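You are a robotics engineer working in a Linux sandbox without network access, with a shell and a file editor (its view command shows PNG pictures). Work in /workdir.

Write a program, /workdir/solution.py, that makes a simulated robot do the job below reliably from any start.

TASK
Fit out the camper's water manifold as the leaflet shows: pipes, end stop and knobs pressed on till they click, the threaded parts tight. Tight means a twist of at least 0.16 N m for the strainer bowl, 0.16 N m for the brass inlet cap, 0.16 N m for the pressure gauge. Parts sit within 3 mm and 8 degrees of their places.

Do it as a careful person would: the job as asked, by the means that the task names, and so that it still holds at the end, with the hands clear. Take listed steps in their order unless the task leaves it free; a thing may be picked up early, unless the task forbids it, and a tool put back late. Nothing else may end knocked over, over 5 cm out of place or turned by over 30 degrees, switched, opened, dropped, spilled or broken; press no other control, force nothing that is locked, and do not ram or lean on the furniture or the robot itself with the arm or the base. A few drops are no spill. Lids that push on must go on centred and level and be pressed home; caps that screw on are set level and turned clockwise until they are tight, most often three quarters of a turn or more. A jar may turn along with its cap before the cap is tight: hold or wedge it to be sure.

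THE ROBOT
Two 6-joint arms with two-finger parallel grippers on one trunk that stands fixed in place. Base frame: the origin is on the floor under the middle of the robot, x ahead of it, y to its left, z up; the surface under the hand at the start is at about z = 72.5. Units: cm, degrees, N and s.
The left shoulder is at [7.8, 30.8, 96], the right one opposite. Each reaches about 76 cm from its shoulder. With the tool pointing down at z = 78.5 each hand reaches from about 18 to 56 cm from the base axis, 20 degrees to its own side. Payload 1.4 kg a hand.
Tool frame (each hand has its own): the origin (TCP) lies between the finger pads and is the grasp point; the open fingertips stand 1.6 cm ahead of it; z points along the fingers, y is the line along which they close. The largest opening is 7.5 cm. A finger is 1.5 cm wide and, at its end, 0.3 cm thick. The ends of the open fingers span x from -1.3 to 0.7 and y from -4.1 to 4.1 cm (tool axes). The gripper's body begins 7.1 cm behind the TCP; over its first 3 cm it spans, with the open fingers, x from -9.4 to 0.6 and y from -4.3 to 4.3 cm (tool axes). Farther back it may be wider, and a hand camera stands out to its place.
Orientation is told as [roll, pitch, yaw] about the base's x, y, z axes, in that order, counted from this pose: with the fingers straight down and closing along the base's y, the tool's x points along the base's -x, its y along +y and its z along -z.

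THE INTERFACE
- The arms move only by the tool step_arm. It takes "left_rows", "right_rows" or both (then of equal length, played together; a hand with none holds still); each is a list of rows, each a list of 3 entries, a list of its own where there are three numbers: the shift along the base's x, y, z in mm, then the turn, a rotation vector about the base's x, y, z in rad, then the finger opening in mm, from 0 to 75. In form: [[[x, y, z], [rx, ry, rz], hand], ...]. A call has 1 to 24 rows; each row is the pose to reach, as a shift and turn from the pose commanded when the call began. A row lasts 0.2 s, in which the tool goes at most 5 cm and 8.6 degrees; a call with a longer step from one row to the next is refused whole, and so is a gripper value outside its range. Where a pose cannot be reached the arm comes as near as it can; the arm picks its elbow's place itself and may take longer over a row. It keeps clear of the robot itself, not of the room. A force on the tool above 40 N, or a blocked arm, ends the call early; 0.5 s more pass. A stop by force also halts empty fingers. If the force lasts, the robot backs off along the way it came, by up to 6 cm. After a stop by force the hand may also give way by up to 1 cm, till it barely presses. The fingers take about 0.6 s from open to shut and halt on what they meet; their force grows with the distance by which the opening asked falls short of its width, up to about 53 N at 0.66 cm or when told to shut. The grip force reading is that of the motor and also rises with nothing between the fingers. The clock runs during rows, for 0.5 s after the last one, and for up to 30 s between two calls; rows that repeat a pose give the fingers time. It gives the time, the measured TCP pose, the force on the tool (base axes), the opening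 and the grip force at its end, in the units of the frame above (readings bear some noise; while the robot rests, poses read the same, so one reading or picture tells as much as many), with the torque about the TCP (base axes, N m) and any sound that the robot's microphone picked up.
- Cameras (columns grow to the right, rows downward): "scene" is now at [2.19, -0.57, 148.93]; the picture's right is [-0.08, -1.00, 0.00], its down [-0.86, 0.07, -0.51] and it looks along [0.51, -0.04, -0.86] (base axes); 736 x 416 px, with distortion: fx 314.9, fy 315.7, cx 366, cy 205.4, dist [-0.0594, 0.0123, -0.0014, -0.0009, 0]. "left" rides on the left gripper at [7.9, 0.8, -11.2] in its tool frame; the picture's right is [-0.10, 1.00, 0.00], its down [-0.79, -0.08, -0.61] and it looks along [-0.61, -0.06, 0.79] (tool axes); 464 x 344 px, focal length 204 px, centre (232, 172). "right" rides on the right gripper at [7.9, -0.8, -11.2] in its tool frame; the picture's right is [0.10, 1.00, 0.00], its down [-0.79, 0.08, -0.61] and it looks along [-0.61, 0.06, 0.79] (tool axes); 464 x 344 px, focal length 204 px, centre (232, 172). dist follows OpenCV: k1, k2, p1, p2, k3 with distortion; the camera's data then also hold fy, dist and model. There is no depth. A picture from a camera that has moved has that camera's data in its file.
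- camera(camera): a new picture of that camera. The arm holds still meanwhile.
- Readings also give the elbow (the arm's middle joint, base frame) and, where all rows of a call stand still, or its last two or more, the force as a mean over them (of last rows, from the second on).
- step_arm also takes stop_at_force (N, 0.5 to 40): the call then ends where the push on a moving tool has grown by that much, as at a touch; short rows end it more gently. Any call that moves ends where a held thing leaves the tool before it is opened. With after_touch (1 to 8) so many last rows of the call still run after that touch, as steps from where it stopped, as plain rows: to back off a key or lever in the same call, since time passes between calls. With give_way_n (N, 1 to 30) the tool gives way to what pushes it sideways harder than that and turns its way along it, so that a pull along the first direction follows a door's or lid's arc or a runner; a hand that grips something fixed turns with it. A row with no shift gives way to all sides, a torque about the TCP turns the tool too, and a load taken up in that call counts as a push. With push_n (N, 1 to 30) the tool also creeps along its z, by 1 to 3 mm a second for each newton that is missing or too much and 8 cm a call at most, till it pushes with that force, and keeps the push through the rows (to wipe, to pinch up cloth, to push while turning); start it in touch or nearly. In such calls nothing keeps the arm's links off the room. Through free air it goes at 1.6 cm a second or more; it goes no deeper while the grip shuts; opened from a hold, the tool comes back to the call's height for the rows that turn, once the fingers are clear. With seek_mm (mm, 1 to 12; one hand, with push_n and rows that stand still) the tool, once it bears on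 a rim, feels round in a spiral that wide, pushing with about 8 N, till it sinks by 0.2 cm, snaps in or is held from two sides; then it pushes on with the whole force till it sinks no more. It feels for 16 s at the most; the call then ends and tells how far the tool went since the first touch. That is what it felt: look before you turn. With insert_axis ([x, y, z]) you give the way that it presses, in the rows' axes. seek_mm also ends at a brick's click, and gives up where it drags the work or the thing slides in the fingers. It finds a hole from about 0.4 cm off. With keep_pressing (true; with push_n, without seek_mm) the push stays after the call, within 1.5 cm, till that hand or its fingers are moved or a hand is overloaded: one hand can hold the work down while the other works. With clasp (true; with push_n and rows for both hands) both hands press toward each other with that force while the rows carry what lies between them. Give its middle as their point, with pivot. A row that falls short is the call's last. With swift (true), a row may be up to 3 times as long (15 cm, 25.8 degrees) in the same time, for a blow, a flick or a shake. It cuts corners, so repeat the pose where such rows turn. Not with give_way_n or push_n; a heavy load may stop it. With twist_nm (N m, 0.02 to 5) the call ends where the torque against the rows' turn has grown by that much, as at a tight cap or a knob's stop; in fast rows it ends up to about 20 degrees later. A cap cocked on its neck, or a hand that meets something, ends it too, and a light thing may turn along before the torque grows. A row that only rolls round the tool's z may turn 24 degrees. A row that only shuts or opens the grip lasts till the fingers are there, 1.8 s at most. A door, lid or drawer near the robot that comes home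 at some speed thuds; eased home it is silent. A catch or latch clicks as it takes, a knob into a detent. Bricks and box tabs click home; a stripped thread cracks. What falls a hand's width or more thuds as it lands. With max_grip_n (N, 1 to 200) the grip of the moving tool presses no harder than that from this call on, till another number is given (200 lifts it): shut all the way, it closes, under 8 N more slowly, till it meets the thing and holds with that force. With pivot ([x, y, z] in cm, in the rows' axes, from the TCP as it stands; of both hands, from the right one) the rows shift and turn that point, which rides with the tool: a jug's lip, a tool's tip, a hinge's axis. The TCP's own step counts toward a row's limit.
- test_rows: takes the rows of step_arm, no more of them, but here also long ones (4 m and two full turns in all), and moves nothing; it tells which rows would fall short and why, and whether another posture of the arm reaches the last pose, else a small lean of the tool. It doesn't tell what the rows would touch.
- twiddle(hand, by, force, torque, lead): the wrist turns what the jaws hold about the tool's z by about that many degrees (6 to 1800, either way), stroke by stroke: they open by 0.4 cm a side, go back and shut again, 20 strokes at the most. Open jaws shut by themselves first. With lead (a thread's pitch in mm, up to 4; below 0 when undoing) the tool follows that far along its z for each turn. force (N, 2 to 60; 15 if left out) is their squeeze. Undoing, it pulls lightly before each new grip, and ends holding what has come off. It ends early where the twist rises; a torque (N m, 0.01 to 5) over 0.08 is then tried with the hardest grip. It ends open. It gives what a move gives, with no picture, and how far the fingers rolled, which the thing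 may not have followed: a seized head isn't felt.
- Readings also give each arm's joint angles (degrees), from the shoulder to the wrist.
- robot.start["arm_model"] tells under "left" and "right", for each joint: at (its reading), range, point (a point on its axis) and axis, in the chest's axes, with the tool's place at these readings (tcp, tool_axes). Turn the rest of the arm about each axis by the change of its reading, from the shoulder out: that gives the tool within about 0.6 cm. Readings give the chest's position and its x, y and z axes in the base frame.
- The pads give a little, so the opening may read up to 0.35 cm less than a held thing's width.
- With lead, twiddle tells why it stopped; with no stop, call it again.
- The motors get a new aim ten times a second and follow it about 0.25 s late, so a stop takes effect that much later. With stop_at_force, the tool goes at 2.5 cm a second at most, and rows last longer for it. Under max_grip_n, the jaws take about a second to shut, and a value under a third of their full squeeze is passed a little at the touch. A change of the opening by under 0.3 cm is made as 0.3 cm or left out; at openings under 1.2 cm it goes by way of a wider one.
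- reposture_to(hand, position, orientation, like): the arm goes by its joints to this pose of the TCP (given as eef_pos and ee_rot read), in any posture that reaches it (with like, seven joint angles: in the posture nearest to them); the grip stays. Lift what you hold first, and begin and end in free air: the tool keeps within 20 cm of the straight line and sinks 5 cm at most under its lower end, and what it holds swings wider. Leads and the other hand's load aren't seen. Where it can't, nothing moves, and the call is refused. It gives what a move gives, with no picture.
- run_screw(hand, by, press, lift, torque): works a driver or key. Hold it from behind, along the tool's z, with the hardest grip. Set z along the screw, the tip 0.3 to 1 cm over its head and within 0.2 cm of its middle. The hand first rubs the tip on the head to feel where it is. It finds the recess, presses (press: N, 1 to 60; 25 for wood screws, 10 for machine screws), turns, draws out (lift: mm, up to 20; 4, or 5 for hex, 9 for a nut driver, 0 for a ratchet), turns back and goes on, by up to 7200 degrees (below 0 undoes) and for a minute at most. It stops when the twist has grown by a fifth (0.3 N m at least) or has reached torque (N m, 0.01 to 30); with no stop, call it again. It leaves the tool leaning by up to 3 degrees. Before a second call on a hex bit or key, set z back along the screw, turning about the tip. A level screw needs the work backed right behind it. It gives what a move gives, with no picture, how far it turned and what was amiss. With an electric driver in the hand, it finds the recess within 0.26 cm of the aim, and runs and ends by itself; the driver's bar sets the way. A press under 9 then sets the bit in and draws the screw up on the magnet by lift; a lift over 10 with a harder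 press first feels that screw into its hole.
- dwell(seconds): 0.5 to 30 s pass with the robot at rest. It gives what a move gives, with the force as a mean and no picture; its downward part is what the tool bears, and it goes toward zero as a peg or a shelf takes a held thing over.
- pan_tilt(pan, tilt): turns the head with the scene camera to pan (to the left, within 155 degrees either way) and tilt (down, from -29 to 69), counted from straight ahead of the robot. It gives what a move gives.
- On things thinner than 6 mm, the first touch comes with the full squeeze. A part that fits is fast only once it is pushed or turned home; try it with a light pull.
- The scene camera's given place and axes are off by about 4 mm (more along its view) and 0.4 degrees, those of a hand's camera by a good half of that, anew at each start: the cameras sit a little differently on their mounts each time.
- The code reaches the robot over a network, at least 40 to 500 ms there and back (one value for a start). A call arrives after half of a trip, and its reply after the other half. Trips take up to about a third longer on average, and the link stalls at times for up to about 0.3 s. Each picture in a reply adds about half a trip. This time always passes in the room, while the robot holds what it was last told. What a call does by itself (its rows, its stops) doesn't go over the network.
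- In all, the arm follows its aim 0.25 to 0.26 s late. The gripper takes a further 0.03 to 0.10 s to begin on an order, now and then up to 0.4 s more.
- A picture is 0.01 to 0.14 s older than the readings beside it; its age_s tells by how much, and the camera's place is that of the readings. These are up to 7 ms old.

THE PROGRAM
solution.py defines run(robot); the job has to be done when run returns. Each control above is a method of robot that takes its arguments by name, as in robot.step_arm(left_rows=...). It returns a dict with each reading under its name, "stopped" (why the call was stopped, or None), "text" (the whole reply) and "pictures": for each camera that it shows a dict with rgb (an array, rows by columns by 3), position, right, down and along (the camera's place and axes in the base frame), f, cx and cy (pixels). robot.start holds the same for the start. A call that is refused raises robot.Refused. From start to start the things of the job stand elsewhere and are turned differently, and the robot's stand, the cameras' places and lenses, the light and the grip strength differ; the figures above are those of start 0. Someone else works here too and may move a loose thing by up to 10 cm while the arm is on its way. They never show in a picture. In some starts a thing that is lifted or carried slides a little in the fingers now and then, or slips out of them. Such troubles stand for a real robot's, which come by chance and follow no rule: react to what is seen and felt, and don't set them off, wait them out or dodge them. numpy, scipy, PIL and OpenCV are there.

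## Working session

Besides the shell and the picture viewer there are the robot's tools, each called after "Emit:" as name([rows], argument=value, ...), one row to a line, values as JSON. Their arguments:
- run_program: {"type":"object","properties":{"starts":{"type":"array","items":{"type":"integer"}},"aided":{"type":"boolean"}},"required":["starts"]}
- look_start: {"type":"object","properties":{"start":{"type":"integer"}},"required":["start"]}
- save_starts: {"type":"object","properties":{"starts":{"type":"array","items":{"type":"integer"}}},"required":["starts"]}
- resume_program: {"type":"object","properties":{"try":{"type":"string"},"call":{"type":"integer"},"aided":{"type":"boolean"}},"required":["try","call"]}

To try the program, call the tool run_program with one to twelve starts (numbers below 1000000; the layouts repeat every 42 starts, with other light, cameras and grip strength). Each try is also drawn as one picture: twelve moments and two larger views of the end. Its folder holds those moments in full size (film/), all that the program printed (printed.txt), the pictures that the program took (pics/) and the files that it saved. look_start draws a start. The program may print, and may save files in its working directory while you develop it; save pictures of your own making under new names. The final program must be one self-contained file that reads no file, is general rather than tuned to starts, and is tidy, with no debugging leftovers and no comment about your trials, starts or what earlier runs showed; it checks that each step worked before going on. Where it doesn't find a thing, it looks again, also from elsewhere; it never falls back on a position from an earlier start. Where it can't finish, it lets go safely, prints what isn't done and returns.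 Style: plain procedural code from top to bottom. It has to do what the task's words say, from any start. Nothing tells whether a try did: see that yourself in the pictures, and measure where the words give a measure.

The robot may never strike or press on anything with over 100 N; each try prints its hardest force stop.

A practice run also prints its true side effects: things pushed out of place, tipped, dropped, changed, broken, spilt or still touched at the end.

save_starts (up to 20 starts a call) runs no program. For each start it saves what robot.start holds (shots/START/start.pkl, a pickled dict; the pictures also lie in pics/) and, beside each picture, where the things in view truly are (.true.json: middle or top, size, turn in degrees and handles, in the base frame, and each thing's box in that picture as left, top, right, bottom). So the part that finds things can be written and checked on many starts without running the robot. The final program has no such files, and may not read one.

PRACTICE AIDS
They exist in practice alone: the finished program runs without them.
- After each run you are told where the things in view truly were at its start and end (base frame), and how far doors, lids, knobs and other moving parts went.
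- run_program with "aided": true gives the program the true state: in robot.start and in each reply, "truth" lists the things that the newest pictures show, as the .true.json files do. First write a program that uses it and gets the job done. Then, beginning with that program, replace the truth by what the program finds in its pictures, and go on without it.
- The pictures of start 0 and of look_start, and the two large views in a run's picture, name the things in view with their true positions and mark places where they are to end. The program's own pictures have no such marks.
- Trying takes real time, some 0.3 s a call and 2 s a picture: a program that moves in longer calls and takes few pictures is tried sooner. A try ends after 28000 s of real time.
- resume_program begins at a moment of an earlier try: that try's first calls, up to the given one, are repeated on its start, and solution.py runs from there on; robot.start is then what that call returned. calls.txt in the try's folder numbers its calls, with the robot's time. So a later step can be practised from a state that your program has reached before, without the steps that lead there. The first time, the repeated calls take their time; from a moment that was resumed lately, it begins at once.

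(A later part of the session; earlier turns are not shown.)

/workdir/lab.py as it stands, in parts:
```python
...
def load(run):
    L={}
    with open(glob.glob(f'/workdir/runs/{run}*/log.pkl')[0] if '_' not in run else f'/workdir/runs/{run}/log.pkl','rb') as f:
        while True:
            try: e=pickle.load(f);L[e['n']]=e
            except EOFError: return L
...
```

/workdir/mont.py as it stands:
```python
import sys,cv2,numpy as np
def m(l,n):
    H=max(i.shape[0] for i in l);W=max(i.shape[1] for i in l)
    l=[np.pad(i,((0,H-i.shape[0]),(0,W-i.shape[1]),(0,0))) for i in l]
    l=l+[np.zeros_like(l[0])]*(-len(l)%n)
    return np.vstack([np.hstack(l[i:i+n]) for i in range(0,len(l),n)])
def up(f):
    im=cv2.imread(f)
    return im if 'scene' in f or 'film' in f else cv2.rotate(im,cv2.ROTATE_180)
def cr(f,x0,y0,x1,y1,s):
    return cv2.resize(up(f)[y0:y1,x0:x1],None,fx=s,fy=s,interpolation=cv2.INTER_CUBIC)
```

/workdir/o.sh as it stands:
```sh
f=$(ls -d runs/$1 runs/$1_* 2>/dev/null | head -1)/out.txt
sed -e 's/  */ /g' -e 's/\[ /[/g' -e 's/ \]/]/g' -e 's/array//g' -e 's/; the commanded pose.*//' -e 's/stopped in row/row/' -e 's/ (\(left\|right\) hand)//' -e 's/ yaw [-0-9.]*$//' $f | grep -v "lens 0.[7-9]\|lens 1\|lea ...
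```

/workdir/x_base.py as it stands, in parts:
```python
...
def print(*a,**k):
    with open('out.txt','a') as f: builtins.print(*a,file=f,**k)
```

```bash
cd /workdir; for s in 1 4 8 5 10 17; do echo == $s; sh o.sh 021_start$s | grep -E "STROKES|stroke|probe|SITS (bowl|cap|gauge)" | awk '/STROKES/{n=0;print} /probe/{p[n]=$3" "$4} /stroke /{s[n]=$3"/"$4" "$5" "$6" "$7; n++} /SITS/{if(n){printf "  n=%d probes:",n; for(i=0;i<n-4;i++){split(p[i],a," ");printf " %.1f",a[1]}; print ""; for(i=n-4;i<n;i++) printf "   [%s | %s]",p[i],s[i]; print ""}; n=0}' ; done
```

```text
== 1
[369] STROKES left phi 28 pad 0.0 arc 120 21.92
  n=11 probes: 3.6 3.8 3.5 4.0 3.7 3.7 4.2
   [3.85 0.07 | 120/958 False 0.05 [(-23.0,]   [3.34 0.03 | 101/1059 True -0.03 [(-124.0,]   [0.86 0.87 | 1/1060 False 0.87 [(-124.0,]   [1.27 0.69 | 1/1061 False 0.69 [(-124.0,]
[484] STROKES right phi 12 pad 0.0 arc 152 32.56
  n=12 probes: 4.4 4.0 4.2 4.3 4.2 4.1 4.3 4.3
   [4.41 0.08 | 151/1361 False 0.05 [(6.0,]   [4.31 0.07 | 60/1421 True -0.03 [(-54.0,]   [0.4 0.72 | 0/1421 False 0.72 [(-54.0,]   [0.3 0.75 | 0/1421 False 0.75 [(-54.0,]
[621] STROKES left phi 12 pad 0.0 arc 152 27.5
  n=9 probes: 4.2 4.2 4.1 4.2 4.4
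   [4.18 0.07 | 151/908 False 0.06 [(44.0,]   [4.38 0.05 | 150/1058 False 0.33 [(-105.0,]   [2.92 0.31 | 3/1061 False 0.31 [(-107.0,]   [2.99 0.3 | 3/1064 False 0.3 [(-109.0,]
== 4
[391] STROKES left phi 28 pad 0.0 arc 128 23.22
  n=11 probes: 3.7 4.4 3.6 3.9 3.9 4.4 4.1
   [3.94 0.04 | 128/1023 False 0.04 [(-27.0,]   [4.24 0.08 | 36/1059 True -0.21 [(-63.0,]   [2.33 0.5 | 2/1061 False 0.5 [(-64.0,]   [2.59 0.46 | 3/1064 False 0.46 [(-64.0,]
[520] STROKES right phi 12 pad 0.0 arc 152 32.52
  n=12 probes: 4.4 4.4 4.6 4.4 4.2 4.5 4.4 4.1
   [4.21 0.06 | 151/1363 False 0.1 [(-90.0,]   [4.3 0.07 | 59/1422 True -0.19 [(-147.0,]   [2.02 0.45 | 2/1424 False 0.45 [(-148.0,]   [1.8 0.52 | 2/1425 False 0.52 [(-148.0,]
[661] STROKES left phi 12 pad 0.0 arc 152 34.04
  n=9 probes: 4.4 4.2 4.1 4.3 4.2
   [4.47 0.03 | 151/908 False 0.07 [(35.0,]   [4.19 0.01 | 150/1058 False 0.38 [(-114.0,]   [2.99 0.28 | 3/1061 False 0.28 [(-117.0,]   [1.99 0.48 | 2/1063 False 0.48 [(-118.0,]
== 8
[401] STROKES left phi 32 pad 0.0 arc 96 16.18
  n=14 probes: 4.2 4.2 4.4 3.6 3.7 4.0 3.5 3.5 4.1 3.6
   [3.28 0.1 | 95/1049 False 0.25 [(-79.0,]   [3.09 0.24 | 15/1064 True -0.25 [(-94.0,]   [1.95 0.86 | 2/1066 False 0.86 [(-95.0,]   [1.26 0.93 | 1/1067 False 0.93 [(-95.0,]
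[534] STROKES right phi 4 pad 0.0 arc 152 33.0
  n=12 probes: 4.1 3.8 3.8 4.2 4.2 3.9 4.0 4.0
   [3.82 0.03 | 151/1359 False 0.08 [(-177.0,]   [4.02 0.02 | 57/1416 True -0.16 [(125.0,]   [2.6 0.32 | 3/1418 False 0.32 [(123.0,]   [2.2 0.36 | 2/1421 False 0.36 [(121.0,]
[663] STROKES left phi 12 pad 0.0 arc 152 33.92
  n=9 probes: 4.2 4.0 4.2 4.4 4.3
   [4.49 0.03 | 151/909 False 0.03 [(116.0,]   [4.41 0.06 | 150/1059 False 0.25 [(-34.0,]   [1.32 0.61 | 1/1060 False 0.61 [(-35.0,]   [0.8 0.66 | 1/1061 False 0.66 [(-35.0,]
== 5
[366] STROKES left phi 16 pad 0.0 arc 152 33.57
  n=10 probes: 4.1 4.4 4.6 4.4 4.2 4.4
   [4.46 0.09 | 150/1059 False 0.34 [(-33.0,]   [3.19 0.35 | 4/1063 True -0.19 [(-37.0,]   [0.71 0.83 | 1/1064 False 0.83 [(-37.0,]   [0.3 0.87 | 0/1065 False 0.87 [(-37.0,]
[479] STROKES right phi 4 pad 0.0 arc 152 33.0
  n=12 probes: 3.9 4.2 4.1 3.9 3.9 4.5 3.8 4.5
   [4.61 0.0 | 151/1361 False 0.1 [(16.0,]   [3.91 0.06 | 55/1417 True -0.23 [(-39.0,]   [2.11 0.35 | 2/1419 False 0.35 [(-41.0,]   [0.7 0.62 | 1/1419 False 0.62 [(-42.0,]
[612] STROKES left phi 12 pad 0.0 arc 152 34.16
  n=9 probes: 4.5 4.2 4.2 4.0 4.5
   [4.17 0.07 | 151/907 False 0.06 [(-110.0,]   [4.09 0.02 | 150/1057 False 0.33 [(102.0,]   [2.99 0.28 | 3/1060 False 0.28 [(99.0,]   [2.88 0.29 | 3/1063 False 0.29 [(96.0,]
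== 10
[389] STROKES left phi 36 pad 0.0 arc 88 14.94
  n=15 probes: 4.1 3.8 4.0 3.9 4.0 3.9 4.0 3.2 3.7 3.9 4.2
   [3.54 0.09 | 87/1047 False 0.23 [(94.0,]   [3.04 0.18 | 19/1066 True 0.04 [(74.0,]   [1.88 0.89 | 2/1068 False 0.89 [(72.0,]   [2.72 0.71 | 3/1071 False 0.71 [(70.0,]
[535] STROKES right phi 4 pad 0.0 arc 152 33.34
  n=12 probes: 4.1 3.7 4.0 3.8 4.0 3.9 4.0 3.8
   [3.81 0.1 | 151/1359 False 0.08 [(-12.0,]   [4.13 0.08 | 59/1419 True -0.11 [(-71.0,]   [0.9 0.58 | 1/1420 False 0.58 [(-71.0,]   [0.79 0.56 | 1/1420 False 0.56 [(-71.0,]
[668] STROKES left phi 12 pad 0.0 arc 152 26.98
  n=9 probes: 3.9 4.3 4.2 4.5 4.3
   [4.28 0.04 | 151/908 False 0.09 [(-134.0,]   [4.15 0.07 | 150/1058 False 0.33 [(77.0,]   [2.79 0.36 | 3/1061 False 0.36 [(74.0,]   [2.23 0.46 | 2/1063 False 0.46 [(74.0,]
== 17
[430] STROKES left phi 24 pad 0.0 arc 128 24.73
  n=11 probes: 4.0 3.8 3.8 3.6 3.6 4.1 4.2
   [3.99 0.05 | 128/1020 False 0.05 [(-86.0,]   [4.33 0.07 | 41/1061 True -0.14 [(-127.0,]   [1.4 0.68 | 1/1063 False 0.68 [(-128.0,]   [1.67 0.66 | 2/1064 False 0.66 [(-128.0,]
[548] STROKES right phi 4 pad 0.0 arc 152 33.29
  n=12 probes: 4.2 4.2 4.2 4.2 4.0 4.0 4.1 4.1
   [4.21 0.1 | 151/1360 False 0.08 [(102.0,]   [4.11 0.06 | 73/1433 True -0.07 [(29.0,]   [0.4 0.65 | 0/1433 False 0.65 [(29.0,]   [0.4 0.7 | 0/1434 False 0.7 [(29.0,]
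[908] STROKES left phi 12 pad 0.0 arc 152 33.66
  n=10 probes: 4.4 4.5 4.4 4.3 4.5 4.2
   [4.17 0.06 | 150/1058 False 0.32 [(77.0,]   [3.09 0.32 | 7/1065 True -0.17 [(75.0,]   [2.62 0.39 | 3/1068 False 0.39 [(74.0,]   [2.49 0.39 | 2/1071 False 0.39 [(74.0,]
```

```bash
cd /workdir && sh o.sh 021_start22 | cut -c1-220 | head -70
```

```text
[7] locate left 0.08 40 drift [0. 0. 0.]
[17] locate right 0.09 46 drift [0. 0. 0.]
[21] PLAN ('end stop', 4.0, -13.5) left phi 108 y 0.0 pad 2.53 pick 9.82 total 23.05 from [60.98 -0.91] to (([33.94, 1.62, 73.26]), ([-0.5 , -0.86, 0.14]))
[27] sight end stop ax [0.77 0.62 0.14] 0.76 0.74 True | err [-11.6 1.6 0.1] tilt 81 71.9
[30] low end stop ax [0.79 0.6 0.13] 0.55 by [0.04 0.12 0.55] 0.42 | err [-11.3 1.4 0.5] tilt 81 71.9
[39] load end stop ax [-0.5 -0.86 0.13] 0.5 slid [0.91 0.05 0.6] | err [-8.9 -1.5 2.3] tilt 82 72.1
[42] PLAN ('end stop', 4.0, -13.5) right phi -32 y 0.0 pad 0.0 pick 1.55 total 5.81 from [34.06 1.58] to None
[48] locate right 0.28 68 drift [-0. 0. -0.]
[48] locate right 0.62 150 drift [2.5 3.77 0.06]
[48] SETBACK the end stop is not where it was seen
[52] PLAN ('end stop', 4.0, -13.5) left phi 48 y 0.0 pad 0.0 pick 2.53 total 8.79 from [34.02 2.02] to None
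[56] locate left 0.26 53 drift [-0. -0.01 -0.]
[56] locate left 0.9 188 drift [-2.21 -5.08 -0.24]
[56] sight end stop ax [-0.53 -0.84 0.14] 0.81 0.86 True | err [-10.1 2. 0.2] tilt 81 71.7
[59] low end stop ax [-0.52 -0.84 0.15] 0.79 by [0.07 0.21 -0.27] 0.0 | err [-10. 2.2 0.] tilt 81 71.7
[66] load end stop ax [-0.6 0.5] 0.82 slid [-0.83 -0.23 1.24] | err [-8.1 -1.3 -0.9] tilt 1 79.3
[69] load end stop ax [1.1 -0.9] 0.59 slid [0.12 -0.21 0.15] | err [-9.5 -0.2 -1.3] tilt 0 78.5
[75] entered 5 [0.23 -0.79 -12.06]
[84] >> {} ['heard: snap'] [52.14, -10.56, 79.09] F [3.9, -4.5, 19.5] M [0.02, 0.0, 0.04] w 2.14 60.0
[84] pressed 22.5 1 [-6.94 3.1 -13.42] [3.9, -4.5, 19.5]
[88] SITS end stop ax [-1.1 1.1] 0.75 [0.68 -0.37 -0.06] | err [-10.8 0.6 -0.2] tilt 0 76.1
[88] PLAN ('blue pipe', 4.0, 5.5) left phi 32 y 0.0 pad 0.0 pick 0.52 total 3.16 from [32.74 -22.] to None
[91] sight blue pipe ax [0.1 0.5] 0.7 0.9 False | err [-11. -1.3 2.2] tilt 0 73.1
[94] low blue pipe ax [0.3 0.4] 0.96 by [-0.98 0.84 0.77] 0.0 | err [-11.8 -0.6 3.] tilt 0 73.1
[101] load blue pipe ax [4.3 -2.2] 0.84 slid [2.15 -0.25 -2.64] | err [-13.1 1.9 5.8] tilt 4 78.8
[103] load blue pipe ax [1.2 -0.7] 0.82 slid [1.28 0.06 0.24] | err [-13.4 2.4 4.8] tilt 9 77.8
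[118] NOT entered [-1.63 0.68 3.64]
[119] pull [-0.24 -0.03 0.58]
[120] load blue pipe ax [0.6 -0.2] 0.79 slid [1.57 0.06 1.05] | err [-13.6 3.2 4.4] tilt 9 77.9
[135] NOT entered [0.66 0.29 3.07]
[136] pull [0.02 -0.1 0.83]
[137] load blue pipe ax [-0.7 0.1] 0.69 slid [0.76 0.06 0.7] | err [-12.9 3.2 5.1] tilt 10 78.3
[152] NOT entered [0.54 0.72 3.58]
[153] pull [-0.14 0.06 0.84]
[154] load blue pipe ax [0.2 -0.] 0.72 slid [0.08 0.05 -0.18] | err [-13. 3. 6.4] tilt 9 78.2
[154] SETBACK the blue pipe would not go onto its seat
[158] settle [74.74 -40.49 -43.88] 0.01 -66.22
[160] settle [71.87 -41.48 -44.25] 1 -66.22
[162] settle [74.38 -44.44 -47.77] 1 -66.22
[163] load blue pipe ax [0.89 0.11 0.43] 0.64 slid [-1.4 -0.65 -2.6] | err [-4.9 -2.2 -1.1] tilt 62 72.2
[164] >> {} ['row 2: the force on the tool passed its limit at 42 N (the readings are from after the stop) C=M'] [39.36, -1.91, 76.25] F [0.3, 0.6, 2.9] M [-0.12, -0.34, 0.11] w 1.45 60.4
[164] SETBACK the left arm was stopped: row 2: the force on the tool passed its limit at 42 N (the readings are from after the stop)
[167] settle [69.2 -45.14 -40.57] 1 -66.22
[168] >> {} ['row 13: the arm was blocked (hand on something outside) C=M'] [38.72, -2.36, 76.27] F [0.1, 0.8, -0.5] M [-0.03, 0.07, 0.05] w 1.45 59.8
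[168] SETBACK the left arm was stopped: row 13: the arm was blocked (hand on something outside)
[169] >> {} ['row 17: the force on the tool passed its limit at 40 N (the readings are from after the stop) C=M'] [39.46, -2.63, 77.27] F [-4.6, 2.7, 1.4] M [-0.03, 0.0, 0.01] w 1.45 59.6
[169] SETBACK the left arm was stopped: row 17: the force on the tool passed its limit at 40 N (the readings are from after the stop)
[170] >> {} ['row 15: the arm was blocked (hand on something outside) C=M'] [38.78, -2.4, 76.46] F [-2.3, 1.4, 2.5] M [-0.22, -0.55, 0.24] w 1.45 59.8
[170] SETBACK the left arm was stopped: row 15: the arm was blocked (hand on something outside)
[173] settle [69.31 -47. -42.27] 1 -66.22
[175] settle [73.65 -49.5 -48.16] 1 -66.22
[176] >> {} ['row 11: the arm was blocked (hand on something outside) C=M'] [38.92, -2.53, 75.95] F [0.8, 0.9, 3.2] M [0.15, -0.26, 0.02] w 1.45 59.9
[176] SETBACK the left arm was stopped: row 11: the arm was blocked (hand on something outside)
[180] settle [71.17 -46.82 -43.95] 1 -66.22
[181] >> {} ['row 9: the force on the tool passed its limit at 41 N (the readings are from after the stop) C=M'] [38.83, -2.29, 76.06] F [-0.4, 0.6, 1.2] M [-0.04, 0.02, 0.05] w 1.45 59.5
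```

```bash
cd /workdir && cat src/c_vis.py
```

```text
# ---------------------------------------------------------------- fitting outlines to pictures

OPPONENT = np.array([[0.3, 0.4, 0.3], [0.7, -0.7, 0], [0.4, 0.4, -0.8]])


def new_view(picture):
    """A picture without distortion, with its camera's data."""
    image, f = picture["rgb"].astype(np.float32), picture["f"]
    if "dist" in picture:
        ideal = np.array([[f, 0, picture["cx"]], [0, f, picture["cy"]], [0, 0, 1]])
        real = ideal + np.diag([0, picture["fy"] - f, 0])
        maps = cv2.initUndistortRectifyMap(real, np.array(picture["dist"]), None, ideal, image.shape[1::-1], cv2.CV_32F)
        image = cv2.remap(image, *maps, cv2.INTER_CUBIC)
    axes = np.array([picture["right"], picture["down"], picture["along"]]).T
    return {"image": image, "f": f, "centre": np.array([picture["cx"], picture["cy"]]) - 0.5, "blocks": [],
            "at": np.array(picture["position"], float), "axes": turn(turn_vector(axes)),
            "free": np.ones(image.shape[:2], np.float32), "load": np.zeros((0, 15))}


def project(view, points):
    seen = (points - view["at"]) @ view["axes"]
    return seen[..., :2] / np.maximum(seen[..., 2:], 0.1) * view["f"] + view["centre"]


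def rays(view, pixels):
    flat = (pixels - view["centre"]) / view["f"]
    return unit(np.concatenate([flat, np.ones_like(flat[..., :1])], -1) @ view["axes"].T)


def on_level(view, pixels, height):
    """Where the rays through these pixels meet a level plane."""
    ways = rays(view, np.asarray(pixels, float))
    return view["at"] + ways * (height - view["at"][2]) / np.minimum(ways[..., 2:], -1e-3)


def sample(image, pixels):
    """The image's values at a two-dimensional array of pixels; zero outside."""
    return cv2.remap(image, pixels.astype(np.float32), None, cv2.INTER_LINEAR, borderValue=0)


def cast(view, pixels, drums, blocks):
    """The depth and colour that the drums and blocks would show at these pixels."""
    ways = rays(view, pixels)
    axes = drums[:, 3:6] - drums[:, :3]
    offset = view["at"] - drums[:, :3]
    start, rate = (offset * unit(axes)).sum(1), ways @ unit(axes).T + 1e-9
    a, b, c = 1.000001 - rate ** 2, ways @ offset.T - rate * start, (offset ** 2).sum(1) - start ** 2
    outer, inner = [np.sqrt(np.maximum(b * b - a * (c - drums[:, k] ** 2), 0)) for k in (6, 7)]
    ends = -start / rate, (norm(axes) - start) / rate
    enter = np.maximum((-b - outer) / a, np.minimum(*ends))
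    in_bore = np.abs(enter * a + b) < inner
    enter = np.where(in_bore, (inner - b) / a, enter)
    enter[(enter >= np.minimum((outer - b) / a, np.maximum(*ends))) | (enter < 0)] = 1e4
    ray, nearest = np.arange(len(ways)), enter.argmin(1)
    depth = enter[ray, nearest]
    colour = drums[nearest, 8:11] * np.where(in_bore[ray, nearest], BORE_SHADE, 1)[:, None]
    colour[depth == 1e4] = WOOD
    for planes, paint in blocks:
        rate = ways @ planes[:, :3].T + 1e-9
        meet = -(planes[:, :3] @ view["at"] + planes[:, 3]) / rate
        enter = np.where(rate < 0, meet, 0).max(1)
        hit = (enter < np.where(rate > 0, meet, 1e4).min(1)) & (enter < depth)
        depth[hit], colour[hit] = enter[hit], paint
    return depth, colour


def outline(view, drums, spacing):
    """Points on the drums' edges, as rows of place, tangent and the shift that rounds a corner off."""
    rows = [np.zeros((0, 9))]
    for row in drums:
        start, end, radius = row[:3], row[3:6], row[6]
        axis, to_lens = unit(end - start), view["at"] - (start + end) / 2
        density = view["f"] / max(norm(to_lens), 12) / spacing
        across = to_lens - (to_lens @ axis) * axis
        front, side = unit(across), np.cross(axis, unit(across))
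        angles = np.linspace(0, 2 * np.pi, max(int(6.3 * radius * density), 10), endpoint=False)[:, None]
        out, tangent = np.cos(angles) * front + np.sin(angles) * side, np.cos(angles) * side - np.sin(angles) * front
        for wanted, middle, rim, corner in ((row[11], end, radius, out + axis), (row[12], start, radius, out - axis),
                                            (row[14], end, row[7], axis - out)):
            if wanted:
                normal = unit(np.cross(tangent, middle + rim * out - view["at"]))
                jut = (normal * corner).sum(1, keepdims=True)
                rows.append(np.c_[middle + rim * out, tangent, -0.09 * normal * (jut - np.clip(jut, -1, 1))])
        lean = radius / max(norm(across), 1e-6)
        count = int(norm(end - start) * density * (front @ unit(to_lens)) + 0.5)
        if row[13] and lean < 1 and count:
            spine = start + (np.arange(count)[:, None] + 0.5) / count * (end - start)
            for sign in (-1, 1):
                flank = radius * (lean * front + sign * np.sqrt(1 - lean ** 2) * side)
                rows.append(np.c_[spine + flank, np.tile(np.r_[axis, 0, 0, 0], (count, 1))])
    return np.vstack(rows)


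def plate_outline(origin, axes):
    rows = []
    for along, count in ((0, 20), (1, 46)):
        way, out = np.eye(3)[along], np.eye(3)[1 - along]
        for t in np.linspace(-0.93, 0.93, count):
            rows += [np.r_[origin + axes @ (PLATE * (t * way + sign * out + max(top, 0.3) * UP)), axes @ way,
                           -0.05 * axes @ (sign * out + (2 * top - 1) * UP)] for sign in (-1, 1) for top in (0, 1)]
    return np.array(rows)


def image_normals(view, points, tangents):
    return unit(project(view, points + 0.01 * tangents) - project(view, points))[:, ::-1] * [1, -1]


def visible_edges(view, rows, drums, blocks):
    """Those outline points that show: place, normal in the picture, and the change of colour to expect."""
    pixels, normals = project(view, rows[:, :3]), image_normals(view, rows[:, :3], rows[:, 3:6])
    keep = sample(view["free"], pixels[:, None] + normals[:, None] * [[-1.5], [0], [1.5]]).min(1) > 0.99
    keep &= (rows[:, :3] - view["at"]) @ view["axes"][:, 2] > 3
    rows, pixels, normals = rows[keep], pixels[keep], normals[keep]
    before, after = [cast(view, pixels + s * normals, drums, blocks + view["blocks"]) for s in (-0.15, 0.15)]
    change = (after[1] - before[1]) @ OPPONENT.T
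    keep = np.minimum(before[0], after[0]) > norm(rows[:, :3] - view["at"]) - 0.65
    keep &= norm(change) > 20
    return (rows[:, :3] + rows[:, 6:])[keep], normals[keep], (unit(change) * np.clip(70 / (norm(change) + 1), 1, 2.5)[:, None])[keep]


def find_edges(view, points, normals, changes, reach):
    """For each point the pixel of the best matching edge along its normal, and a weight."""
    if not len(points):
        return np.zeros((0, 2)), np.zeros(0)
    pixels, steps = project(view, points), np.arange(-reach - 1.5, reach + 1.6, 0.5)
    line = sample(view["image"], pixels[:, None] + normals[:, None] * steps[:, None]) @ OPPONENT.T
    slope, steps = (line[:, 4:] + line[:, 3:-1] - line[:, 1:-3] - line[:, :-4]) / 2, steps[2:-2]
    agree = np.einsum("nkc,nc->nk", slope, changes)
    score = np.maximum(agree, 0) ** 2 / (norm(slope) * norm(changes)[:, None] + 1e-3)
    best = (score * np.exp(-0.5 * (steps / (reach + 0.5)) ** 2))[:, 1:-1].argmax(1) + 1
    each = np.arange(len(best))
    a, b, c = agree[each, best - 1], agree[each, best], agree[each, best + 1]
    shift = steps[best] + 0.5 * np.clip((c - a) / np.maximum(2 * (2 * b - a - c), 1e-3), -1, 1)
    return pixels + normals * shift[:, None], np.clip((score[each, best] - 4) / 20, 0, 1) * (np.abs(shift) < reach)


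def pixel_rates(view, points, normals, pivot):
    """How far each point moves along its normal for a shift (3) and a turn about the pivot (3)."""
    seen = (points - view["at"]) @ view["axes"]
    rate = np.c_[normals, -(normals * seen[:, :2]).sum(1) / seen[:, 2]] * view["f"] / seen[:, 2:] @ view["axes"].T
    return np.c_[rate, np.cross(points - pivot, rate)]


def fit_motion(view, edges_at, pivot, freedom, reaches, start=None):
    """The shift and turn about the pivot that brings an outline onto the picture's edges.

    The columns of freedom are the motions allowed, each one standard deviation long; edges_at(motion) gives
    the visible edges. Returns the multiples of those columns, their information, and the share and number
    of the points that match.
    """
    amounts = np.zeros(freedom.shape[1]) if start is None else start
    for reach in reaches:
        points, normals, changes = edges_at(freedom @ amounts)
        targets, strength = find_edges(view, points, normals, changes, reach)
        rates = pixel_rates(view, points, normals, pivot + (freedom @ amounts)[:3]) @ freedom
        misses = ((targets - project(view, points)) * normals).sum(1)
        for scale in (reach, reach / 2, reach / 3, reach / 3):
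            weights = strength / (1 + (misses / scale) ** 2) ** 2
            information = rates.T @ (rates * weights[:, None])
            step = np.linalg.solve(information + np.eye(len(amounts)), rates.T @ (weights * misses) - amounts)
            amounts, misses = amounts + step, misses - rates @ step
    matched = np.sum((strength > 0.15) & (np.abs(misses) < 0.9))
    return amounts, information, matched / max(len(points), 1), matched


def panel_edges(job, view):
    drums, blocks = surroundings(job)
    rows = np.vstack([outline(view, panel_drums(job["origin"], job["axes"]), 3),
                      plate_outline(job["origin"], job["axes"])])
    return visible_edges(view, rows, np.vstack([drums, view["load"]]), blocks)


def fit_panel(job, view, freedom, reaches, start=None):
    return fit_motion(view, lambda motion: panel_edges(with_panel_moved(job, motion), view),
                      job["origin"], freedom, reaches, start)


def fit_part(job, view, part, foot, axis, freedom, reaches):
    """Refines a part's pose from this guess. Returns foot, axis, and the share of its outline that matches.

    The part's seeming size says little about its distance, so an extra shift along the view is fitted and dropped.
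    """
    others, blocks = surroundings(job, part)
    pivot = foot + axis * KINDS[part["kind"]].grip

    def pose_at(motion):
        return pivot + motion[:3] + turn(motion[3:]) @ (foot - pivot), turn(motion[3:]) @ axis

    def edges_at(motion):
        drums = part_drums(part["kind"], *pose_at(motion))
        if part["state"] == "held" and part["kind"].endswith("knob"):  # in the hand's shade it is of one tone
            drums[:, 8:11] = drums[:, 8:11].mean(0)
        return visible_edges(view, outline(view, drums, 1), np.vstack([drums, others]), blocks)

    along = np.r_[0.02 * (pivot - view["at"]), 0, 0, 0]
    amounts, _, share, count = fit_motion(view, edges_at, pivot, np.c_[freedom, along], reaches)
    return *pose_at(freedom @ amounts[:-1]), share * min(count / 25, 1)


def hand_view(job, arm, picture):
    """A hand's picture with the tool's true pose, and with the hand's own body and load as things in the way."""
    view, width = new_view(picture), job["reply"][arm["hand"] + "_width"]
    read_axes = view["axes"] @ arm["lens axes"].T
    view["joints"] = inverse(arm["hand"], view["at"] - read_axes @ arm["given lens"], read_axes)
    view["tool"] = tcp, axes = true_pose(arm, view["joints"])
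    view["at"], view["axes"] = tcp + axes @ arm["lens"], axes @ arm["lens axes"]
    pieces = [tcp + ((piece + [0, width / 2, 0]) * [1, sign, 1]) @ axes.T
              for sign in (-1, 1) for piece in (FINGER[:6], FINGER[3:])]
    pieces.append(box_corners(tcp + axes @ [-4.3, 0, -10], axes, [5, 7, 4.3]))
    view["blocks"] = [block(points, DARK) for points in pieces]
    covered = np.zeros(view["free"].shape, np.uint8)
    for points in pieces:
        cv2.fillConvexPoly(covered, cv2.convexHull(np.round(project(view, points)).astype(np.int32)), 1)
    view["free"] -= cv2.morphologyEx(covered, cv2.MORPH_GRADIENT, np.ones((3, 3)))
    if arm["held"]:
        foot, axis = arm["held"]["in hand"]
        view["load"] = part_drums(arm["held"]["kind"], tcp + axes @ foot, axes @ axis)
    return view


def panel_motions(job, arm, q):
    """How the panel seems to move in the hand's picture for a change of each of the arm's errors."""
    tcp, axes = true_pose(arm, q)
    columns = []
    for change in 1e-4 * np.eye(15):
        other, other_axes = true_pose(arm, q, arm["errors"] + change)
        spin = axes @ other_axes.T
        columns.append(1e4 * np.r_[tcp + spin @ (job["origin"] - other) - job["origin"], turn_vector(spin)])
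    return np.array(columns).T


def ring_marks(view, origin, axes, blur):
    """For the panel's blue and red rings: where the picture has their colour, and their places."""
    drums = panel_drums(origin, axes)
    red, green, blue = np.moveaxis(view["image"] / (view["image"].sum(2, keepdims=True) + 30), 2, 0)
    return [(np.sqrt(cv2.GaussianBlur(mask.astype(np.float32), None, blur)),
             drums[(drums[:, 8:11] == colour).all(1), 3:6])
            for colour, mask in ((BLUE, blue - red > 0.15), (RED, red - 1.6 * green > 0.12))]


def rough_panel_motion(job, view):
    """The turn of the camera that lays the panel's coloured rings onto those in the picture, as a panel's motion."""
    marks, angles = ring_marks(view, job["origin"], job["axes"], 4), DEG * np.arange(-12, 12.1, 0.6)
    nods = turn([view["axes"] @ [a, b, 0] for a in angles for b in angles])
    spins = np.vstack([nods @ turn(view["axes"][:, 2] * roll) for roll in DEG * np.arange(-14, 15, 2)])
    score = sum(sample(image, project(view, view["at"] + (rings - view["at"]) @ spins.transpose(0, 2, 1))).sum(1)
                for image, rings in marks)
    best = spins[score.argmax()]
    return np.r_[(best - np.eye(3)) @ (job["origin"] - view["at"]), turn_vector(best)]


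def locate_hand(job, arm, picture, roughly=False):
    """Learns the arm's errors and the panel's drift from where the panel shows in the hand's picture."""
    arm["play"] = np.zeros(15)
    play = np.diag(np.r_[DEG * np.array([0.14, 0.07, 0.07, 0.12, 0.14, 0.12]), 0, 0, 0, 0.04, 0.04, 0.02, 0, 0, 0])
    causes = np.c_[np.linalg.cholesky(arm["doubt"]), play]
    drift = job["drift"] * np.diag([1, 1, 0, 0, 0, 0.06])
    view = hand_view(job, arm, picture)
    freedom = np.c_[panel_motions(job, arm, view["joints"]) @ causes, drift]
    start = np.linalg.lstsq(freedom, rough_panel_motion(job, view), rcond=None)[0] if roughly else None
    amounts, information, share, count = fit_panel(job, view, freedom, (6, 4, 3) if roughly else (5, 3, 2), start)
    trace('locate', arm['hand'], share, count, 'drift', (drift @ amounts[30:])[[0, 1, 5]] * [10, 10, 57]) if (share < .6 and count > 10) or norm(drift @ amounts[30:]) > .15 else 0  # dev
    if share < 0.45 + 0.15 * roughly or count < 60:
        return False
    arm["errors"] = arm["errors"] + causes[:, :15] @ amounts[:15]
    arm["play"] = play @ amounts[15:30]
    move_panel(job, drift @ amounts[30:])
    if not roughly:
        spread = np.linalg.inv(0.3 * information + np.eye(len(amounts)))[:15, :15]
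        arm["doubt"] = causes[:, :15] @ spread @ causes[:, :15].T + 0.01 * play @ play.T
        job["drift"] = 0.01
    return True


def locate_lens(arm, picture, width):
    """Finds where the camera sits on the hand from the outline of the fingers."""
    view = new_view(picture)
    view["at"], view["axes"] = arm["lens"], arm["lens axes"]
    points, tangents, outward = [], [], []
    for sign in (-1, 1):
        for start, end, out in (([0.7, 0.3, 1], [0.7, 0.52, -0.3], 1), ([0.7, 0.76, -1.2], [0.7, 1.92, -4], 1),
                                ([-0.65, 0, 1.15], [-2.55, 0, -0.8], -1)):
            line = (np.linspace(start, end, 15) + [0, width / 2, 0]) * [1, sign, 1]
            points += list(line)
            tangents += [unit(line[1] - line[0])] * 15
            outward += [[0, sign * out, 0]] * 15
    points, tangents = np.array(points), np.array(tangents)
    normals = image_normals(view, points, tangents)
    normals *= np.sign(((project(view, points + outward) - project(view, points)) * normals).sum(1))[:, None]
    brighter = np.tile(unit(OPPONENT @ np.subtract(WHITE, DARK)), (len(points), 1))
    freedom = 0.6 * np.eye(6, 3)
    amounts, _, share, _ = fit_motion(view, lambda motion: (points + motion[:3], normals, brighter),
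                                      np.zeros(3), freedom, (12, 8, 4, 2))
    trace('lens', share, freedom @ amounts)  # dev
    if share > 0.6:
        arm["lens"] = arm["lens"] - (freedom @ amounts)[:3]
    return share > 0.6
```

```bash
cd /workdir && export OMP_NUM_THREADS=1 && cat pv.py mv.py; H=6 S=560 python pv.py 021_22:101 021_22:103 021_22:137
```

```text
from lab import *
# pv.py RUN:n ... : zoom round the TCP with the model's outline of the nearest part
ims=[];half=float(os.environ.get('H',4));size=int(os.environ.get('S',220));C={}
for a in sys.argv[1:]:
    r,n=a.split(':');n=int(n);L=C[r]=C.get(r) or load(r.replace('_','_start'))
    job,arm,v=view_of(L[n]);tcp,ax=v['tool'];nxt=L[min([k for k in L if k>n] or [n])]['job']
    if arm['held']:
        h=nxt['arms'][arm['hand']]['held'] or arm['held'];f,a=h['in hand'];p=dict(kind=h['kind'],foot=tcp+ax@f,axis=ax@a)
    else: p=min(nxt['parts'] if len(nxt['parts'])>=len(job['parts']) else job['parts'],key=lambda p:norm((middle_of(p)-tcp)*[1,1,.3]))
    P=edge_pts(v,p['kind'],p['foot'],p['axis'])
    a=zoom(v,middle_of(p),half,size);cv2.putText(a,f'{r}:{n}',(4,16),0,.5,(0,255,255));ims.append(np.vstack([a,zoom(v,middle_of(p),half,size,[P,panel_edges(job,v)[0]])]))
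cv2.imwrite('tmp/a.png',np.hstack(ims))
from lab import *
def moves(run):
    M={}
    with open(glob.glob(f'/workdir/runs/{run}*/moves.pkl')[0],'rb') as f:
        while True:
            try: e=pickle.load(f);M[e['n']]=e
            except EOFError: return M
if __name__=='__main__':
    M=moves(sys.argv[1])
    for n in range(int(sys.argv[2]),int(sys.argv[3])+1):
        if n in M:
            e=M[n];r=e['r'];h=e['hand'];q=inverse(h,*read_pose(r,h))
            T=[(t['centre'],t['tilt']) for t in r.get('truth',[]) if any(a in t['name'] for a in sys.argv[4:]) and norm(np.array(t['centre'])-r[h+'_eef_pos'])<(6 if t['size'][0]<5 else 40)]
            print(n,h[0],round(r['time_s']),'aim',forward(h,e['aim'])[0],'read',r[h+'_eef_pos'],'q',(q/DEG).round(0),'dq',((q-e['aim'])/DEG).round(1),'F',r[h+'_contact_force'],r[h+'_width'],*T)
```

View /workdir/tmp/a.png

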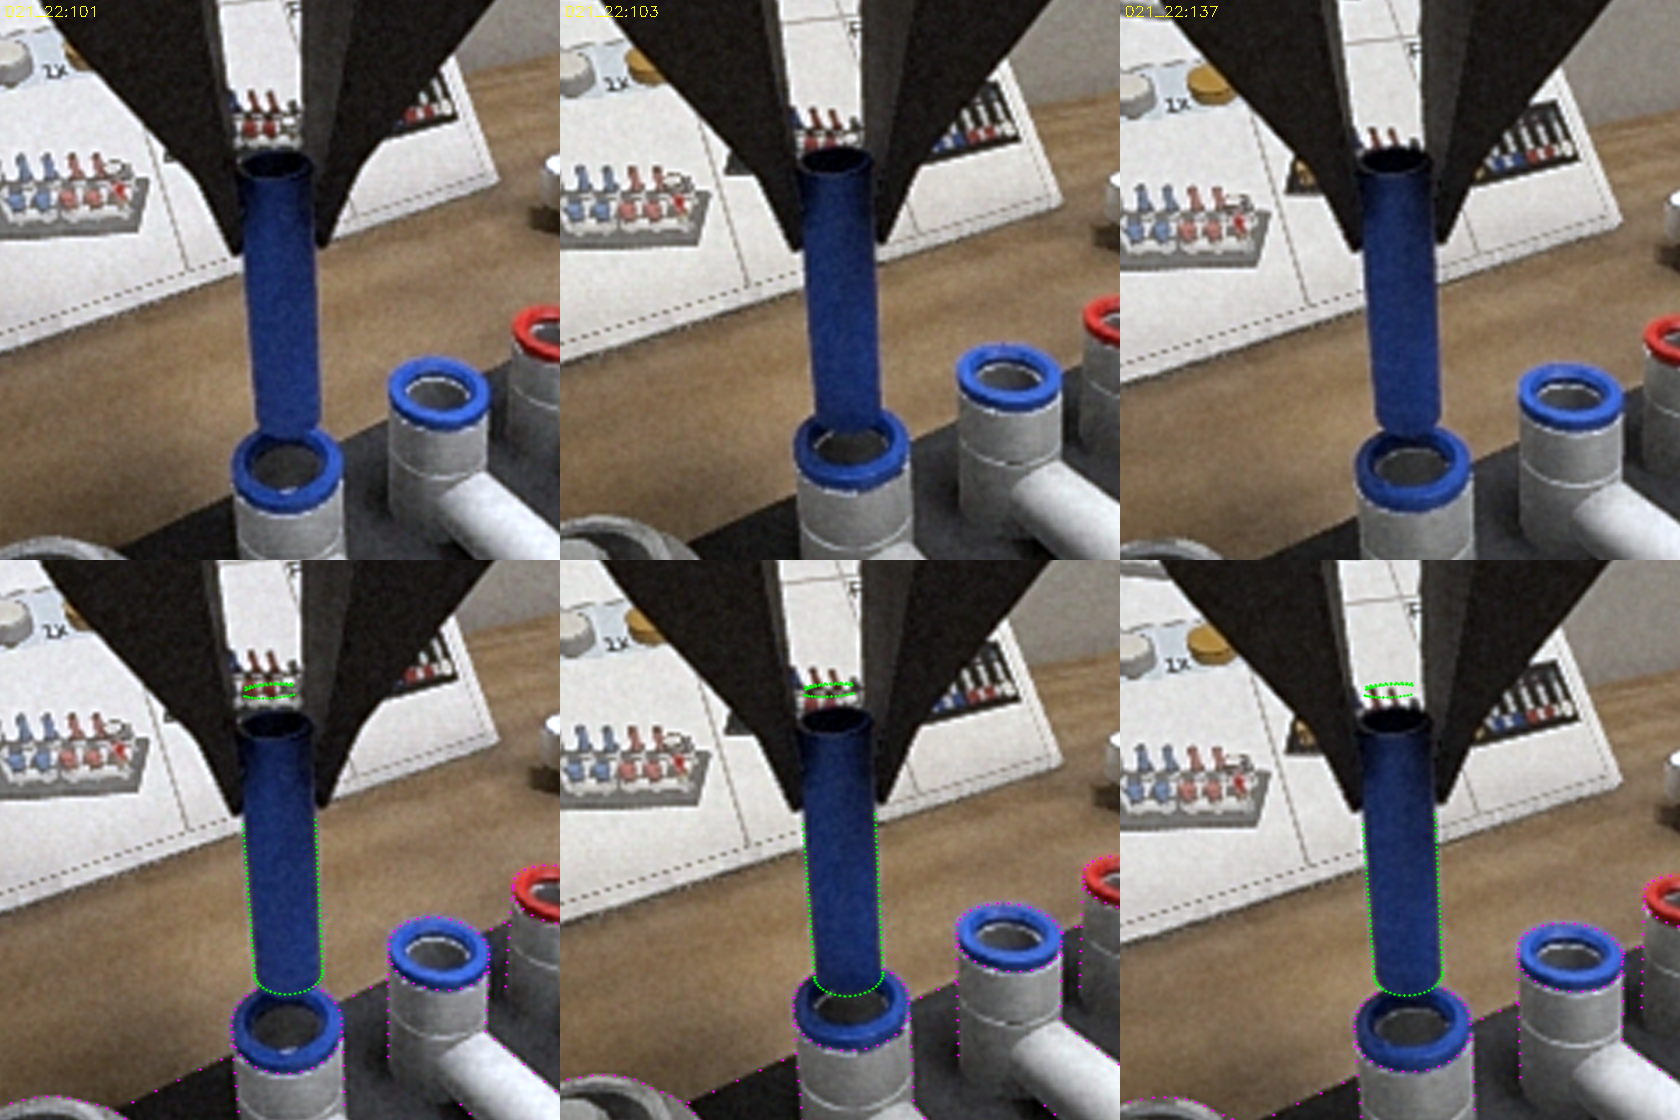

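```bash
cd /workdir && export OMP_NUM_THREADS=1 && grep -E "lens|CALIB" runs/021_start22/out.txt; python mv.py 021_start22 92 106 "blue pipe" | cut -c1-250
```

```text
[6] lens 0.94 [-0.18  0.    0.19  0.    0.    0.  ]
[11] CALIB left [ 0.52 -2.77 -0.51  0.49 -1.19 -0.38  0.27  0.3   0.51] [-0.52  0.19  0.13]
[16] lens 0.98 [ 0.04 -0.03 -0.4   0.    0.    0.  ]
[21] CALIB right [ 0.09 -3.17  0.56 -2.82  0.6   0.92  0.19  0.29  0.49] [-1.47  0.3   0.14]
92 l 323 aim [ 33.24 -22.78  82.43] read [33.41, -22.8, 83.02] q [-63.  59. -36. -57.  -1.  -2.] dq [ 0.1 -0.5 -0.3  0.4  0.1 -0.1] F [-1.2, 2.3, 0.1] 3.04
93 l 328 aim [ 33.25 -22.82  79.58] read [33.25, -22.69, 79.56] q [-63.  62. -33. -62.  -1.  -2.] dq [ 0.1 -0.2  0.3  0.  -0.1  0.1] F [-1.3, 3.7, -0.3] 3.04 ([33.7, -22.1, 76.3], 0)
95 l 333 aim [ 33.15 -22.73  79.5 ] read [33.1, -22.83, 79.58] q [-63.  62. -33. -63.  -1.  -2.] dq [-0.1 -0.  -0.  -0.1 -0.1 -0.1] F [0.0, 1.8, 0.9] 3.04 ([33.7, -22.1, 76.3], 0)
96 l 335 aim [ 33.13 -22.77  79.53] read [33.14, -22.81, 79.59] q [-63.  62. -33. -63.  -1.  -2.] dq [-0. -0. -0. -0. -0.  0.] F [0.1, -0.8, 0.1] 1.46 ([33.6, -22.2, 76.4], 0)
97 l 337 aim [ 33.12 -22.74  82.54] read [32.99, -22.42, 81.51] q [-63.  60. -35. -58.  -1.  -2.] dq [-0.   0.9  0.1  0.1  0.2  0.1] F [-1.6, 5.3, 0.1] 1.45 ([33.5, -21.9, 77.7], 3)
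98 l 341 aim [45.92 -9.53 87.26] read [45.64, -9.62, 86.56] q [-45.  49. -26. -56.  -0.  -1.] dq [-0.2  1.  -0.7  0.7 -0.3 -0.3] F [4.9, -5.0, -0.2] 1.45 ([46.0, -9.3, 83.0], 3)
99 l 344 aim [53.08  8.02 85.46] read [53.18, 7.91, 85.55] q [-25.  39.  -6. -67.   1.  -0.] dq [-0.   0.3 -0.7  0.5 -0.2 -0.3] F [3.3, -2.2, 1.1] 1.45 ([53.5, 8.0, 82.3], 4)
100 l 348 aim [53.08  8.02 85.46] read [53.09, 8.18, 85.28] q [-25.  39.  -5. -68.   1.  -0.] dq [ 0.1  0.1  0.1 -0.1  0.1  0. ] F [2.6, -1.3, 0.4] 1.45 ([53.4, 8.3, 82.0], 4)
102 l 354 aim [53.06  8.23 84.44] read [53.12, 8.2, 84.38] q [-25.  37.   3. -78.   0.  -0.] dq [-0.   0.2 -0.1 -0.1  0.   0.1] F [0.3, -0.6, -1.1] 1.45 ([53.6, 8.3, 81.2], 9)
104 l 359 aim [53.    8.25 83.68] read [53.34, 8.03, 84.33] q [-25.  36.   5. -82.   0.  -0.] dq [-0.  -0.3 -0.7  0.2 -0.1  0.2] F [-1.7, 1.2, -0.3] 1.45 ([53.9, 8.0, 81.2], 11)
105 l 362 aim [52.55  8.46 83.07] read [53.3, 8.0, 84.28] q [-25.  36.   6. -82.   0.  -0.] dq [-0.  -0.7 -0.8 -0.7 -0.2 -0. ] F [-1.0, 0.2, 2.9] 1.45 ([53.9, 8.0, 81.2], 11)
106 l 364 aim [52.3   8.66 83.06] read [53.22, 8.09, 84.24] q [-25.  36.   7. -83.  -0.  -0.] dq [-0.1 -0.5 -0.9 -1.2 -0.3 -0. ] F [-1.5, 0.7, 4.4] 1.45 ([53.8, 8.1, 81.2], 12)
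```

```bash
cd /workdir && export OMP_NUM_THREADS=1 && du -sh runs; df -h . | tail -1; cat > t19.py <<'E'
from lab import *
# collect all load sightings
D=[]
for run in sorted(glob.glob('runs/02[01]_start*')):
    run=run[5:];L=load(run)
    ns=[int(l[1:l.index(']')]) for l in open(f'runs/{run}/out.txt') if '] load ' in l]
    for n in ns:
        e=L[n];e['run']=run;D.append(e)
pickle.dump(D,open('tmp/loads.pkl','wb'));print(len(D))
print([t for t in D[5]['truth']][:3])
E
python t19.py; ls -la tmp/loads.pkl
```

```text
2.3G	runs
/dev/vda        252G  4.3G   77G   6% /
398
[{'name': 'strainer screen', 'centre': [61.1, 27.7, 74.3], 'size': [2.6, 2.6, 3.6], 'yaw': 134.0, 'tilt': 0, 'foot_top_z': [72.5, 76.1]}, {'name': 'blue pipe', 'centre': [58.3, 8.5, 79.4], 'size': [1.6, 1.6, 6.5], 'yaw': -93.0, 'tilt': 0, 'foot_top_z': [76.1, 82.6]}, {'name': 'blue valve knob', 'centre': [40.0, 27.8, 73.6], 'size': [3.0, 3.0, 2.2], 'yaw': 172.0, 'tilt': 0, 'foot_top_z': [72.5, 74.7]}]
-rw-r--r-- 1 agent agent 215919582 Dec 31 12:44 tmp/loads.pkl
```

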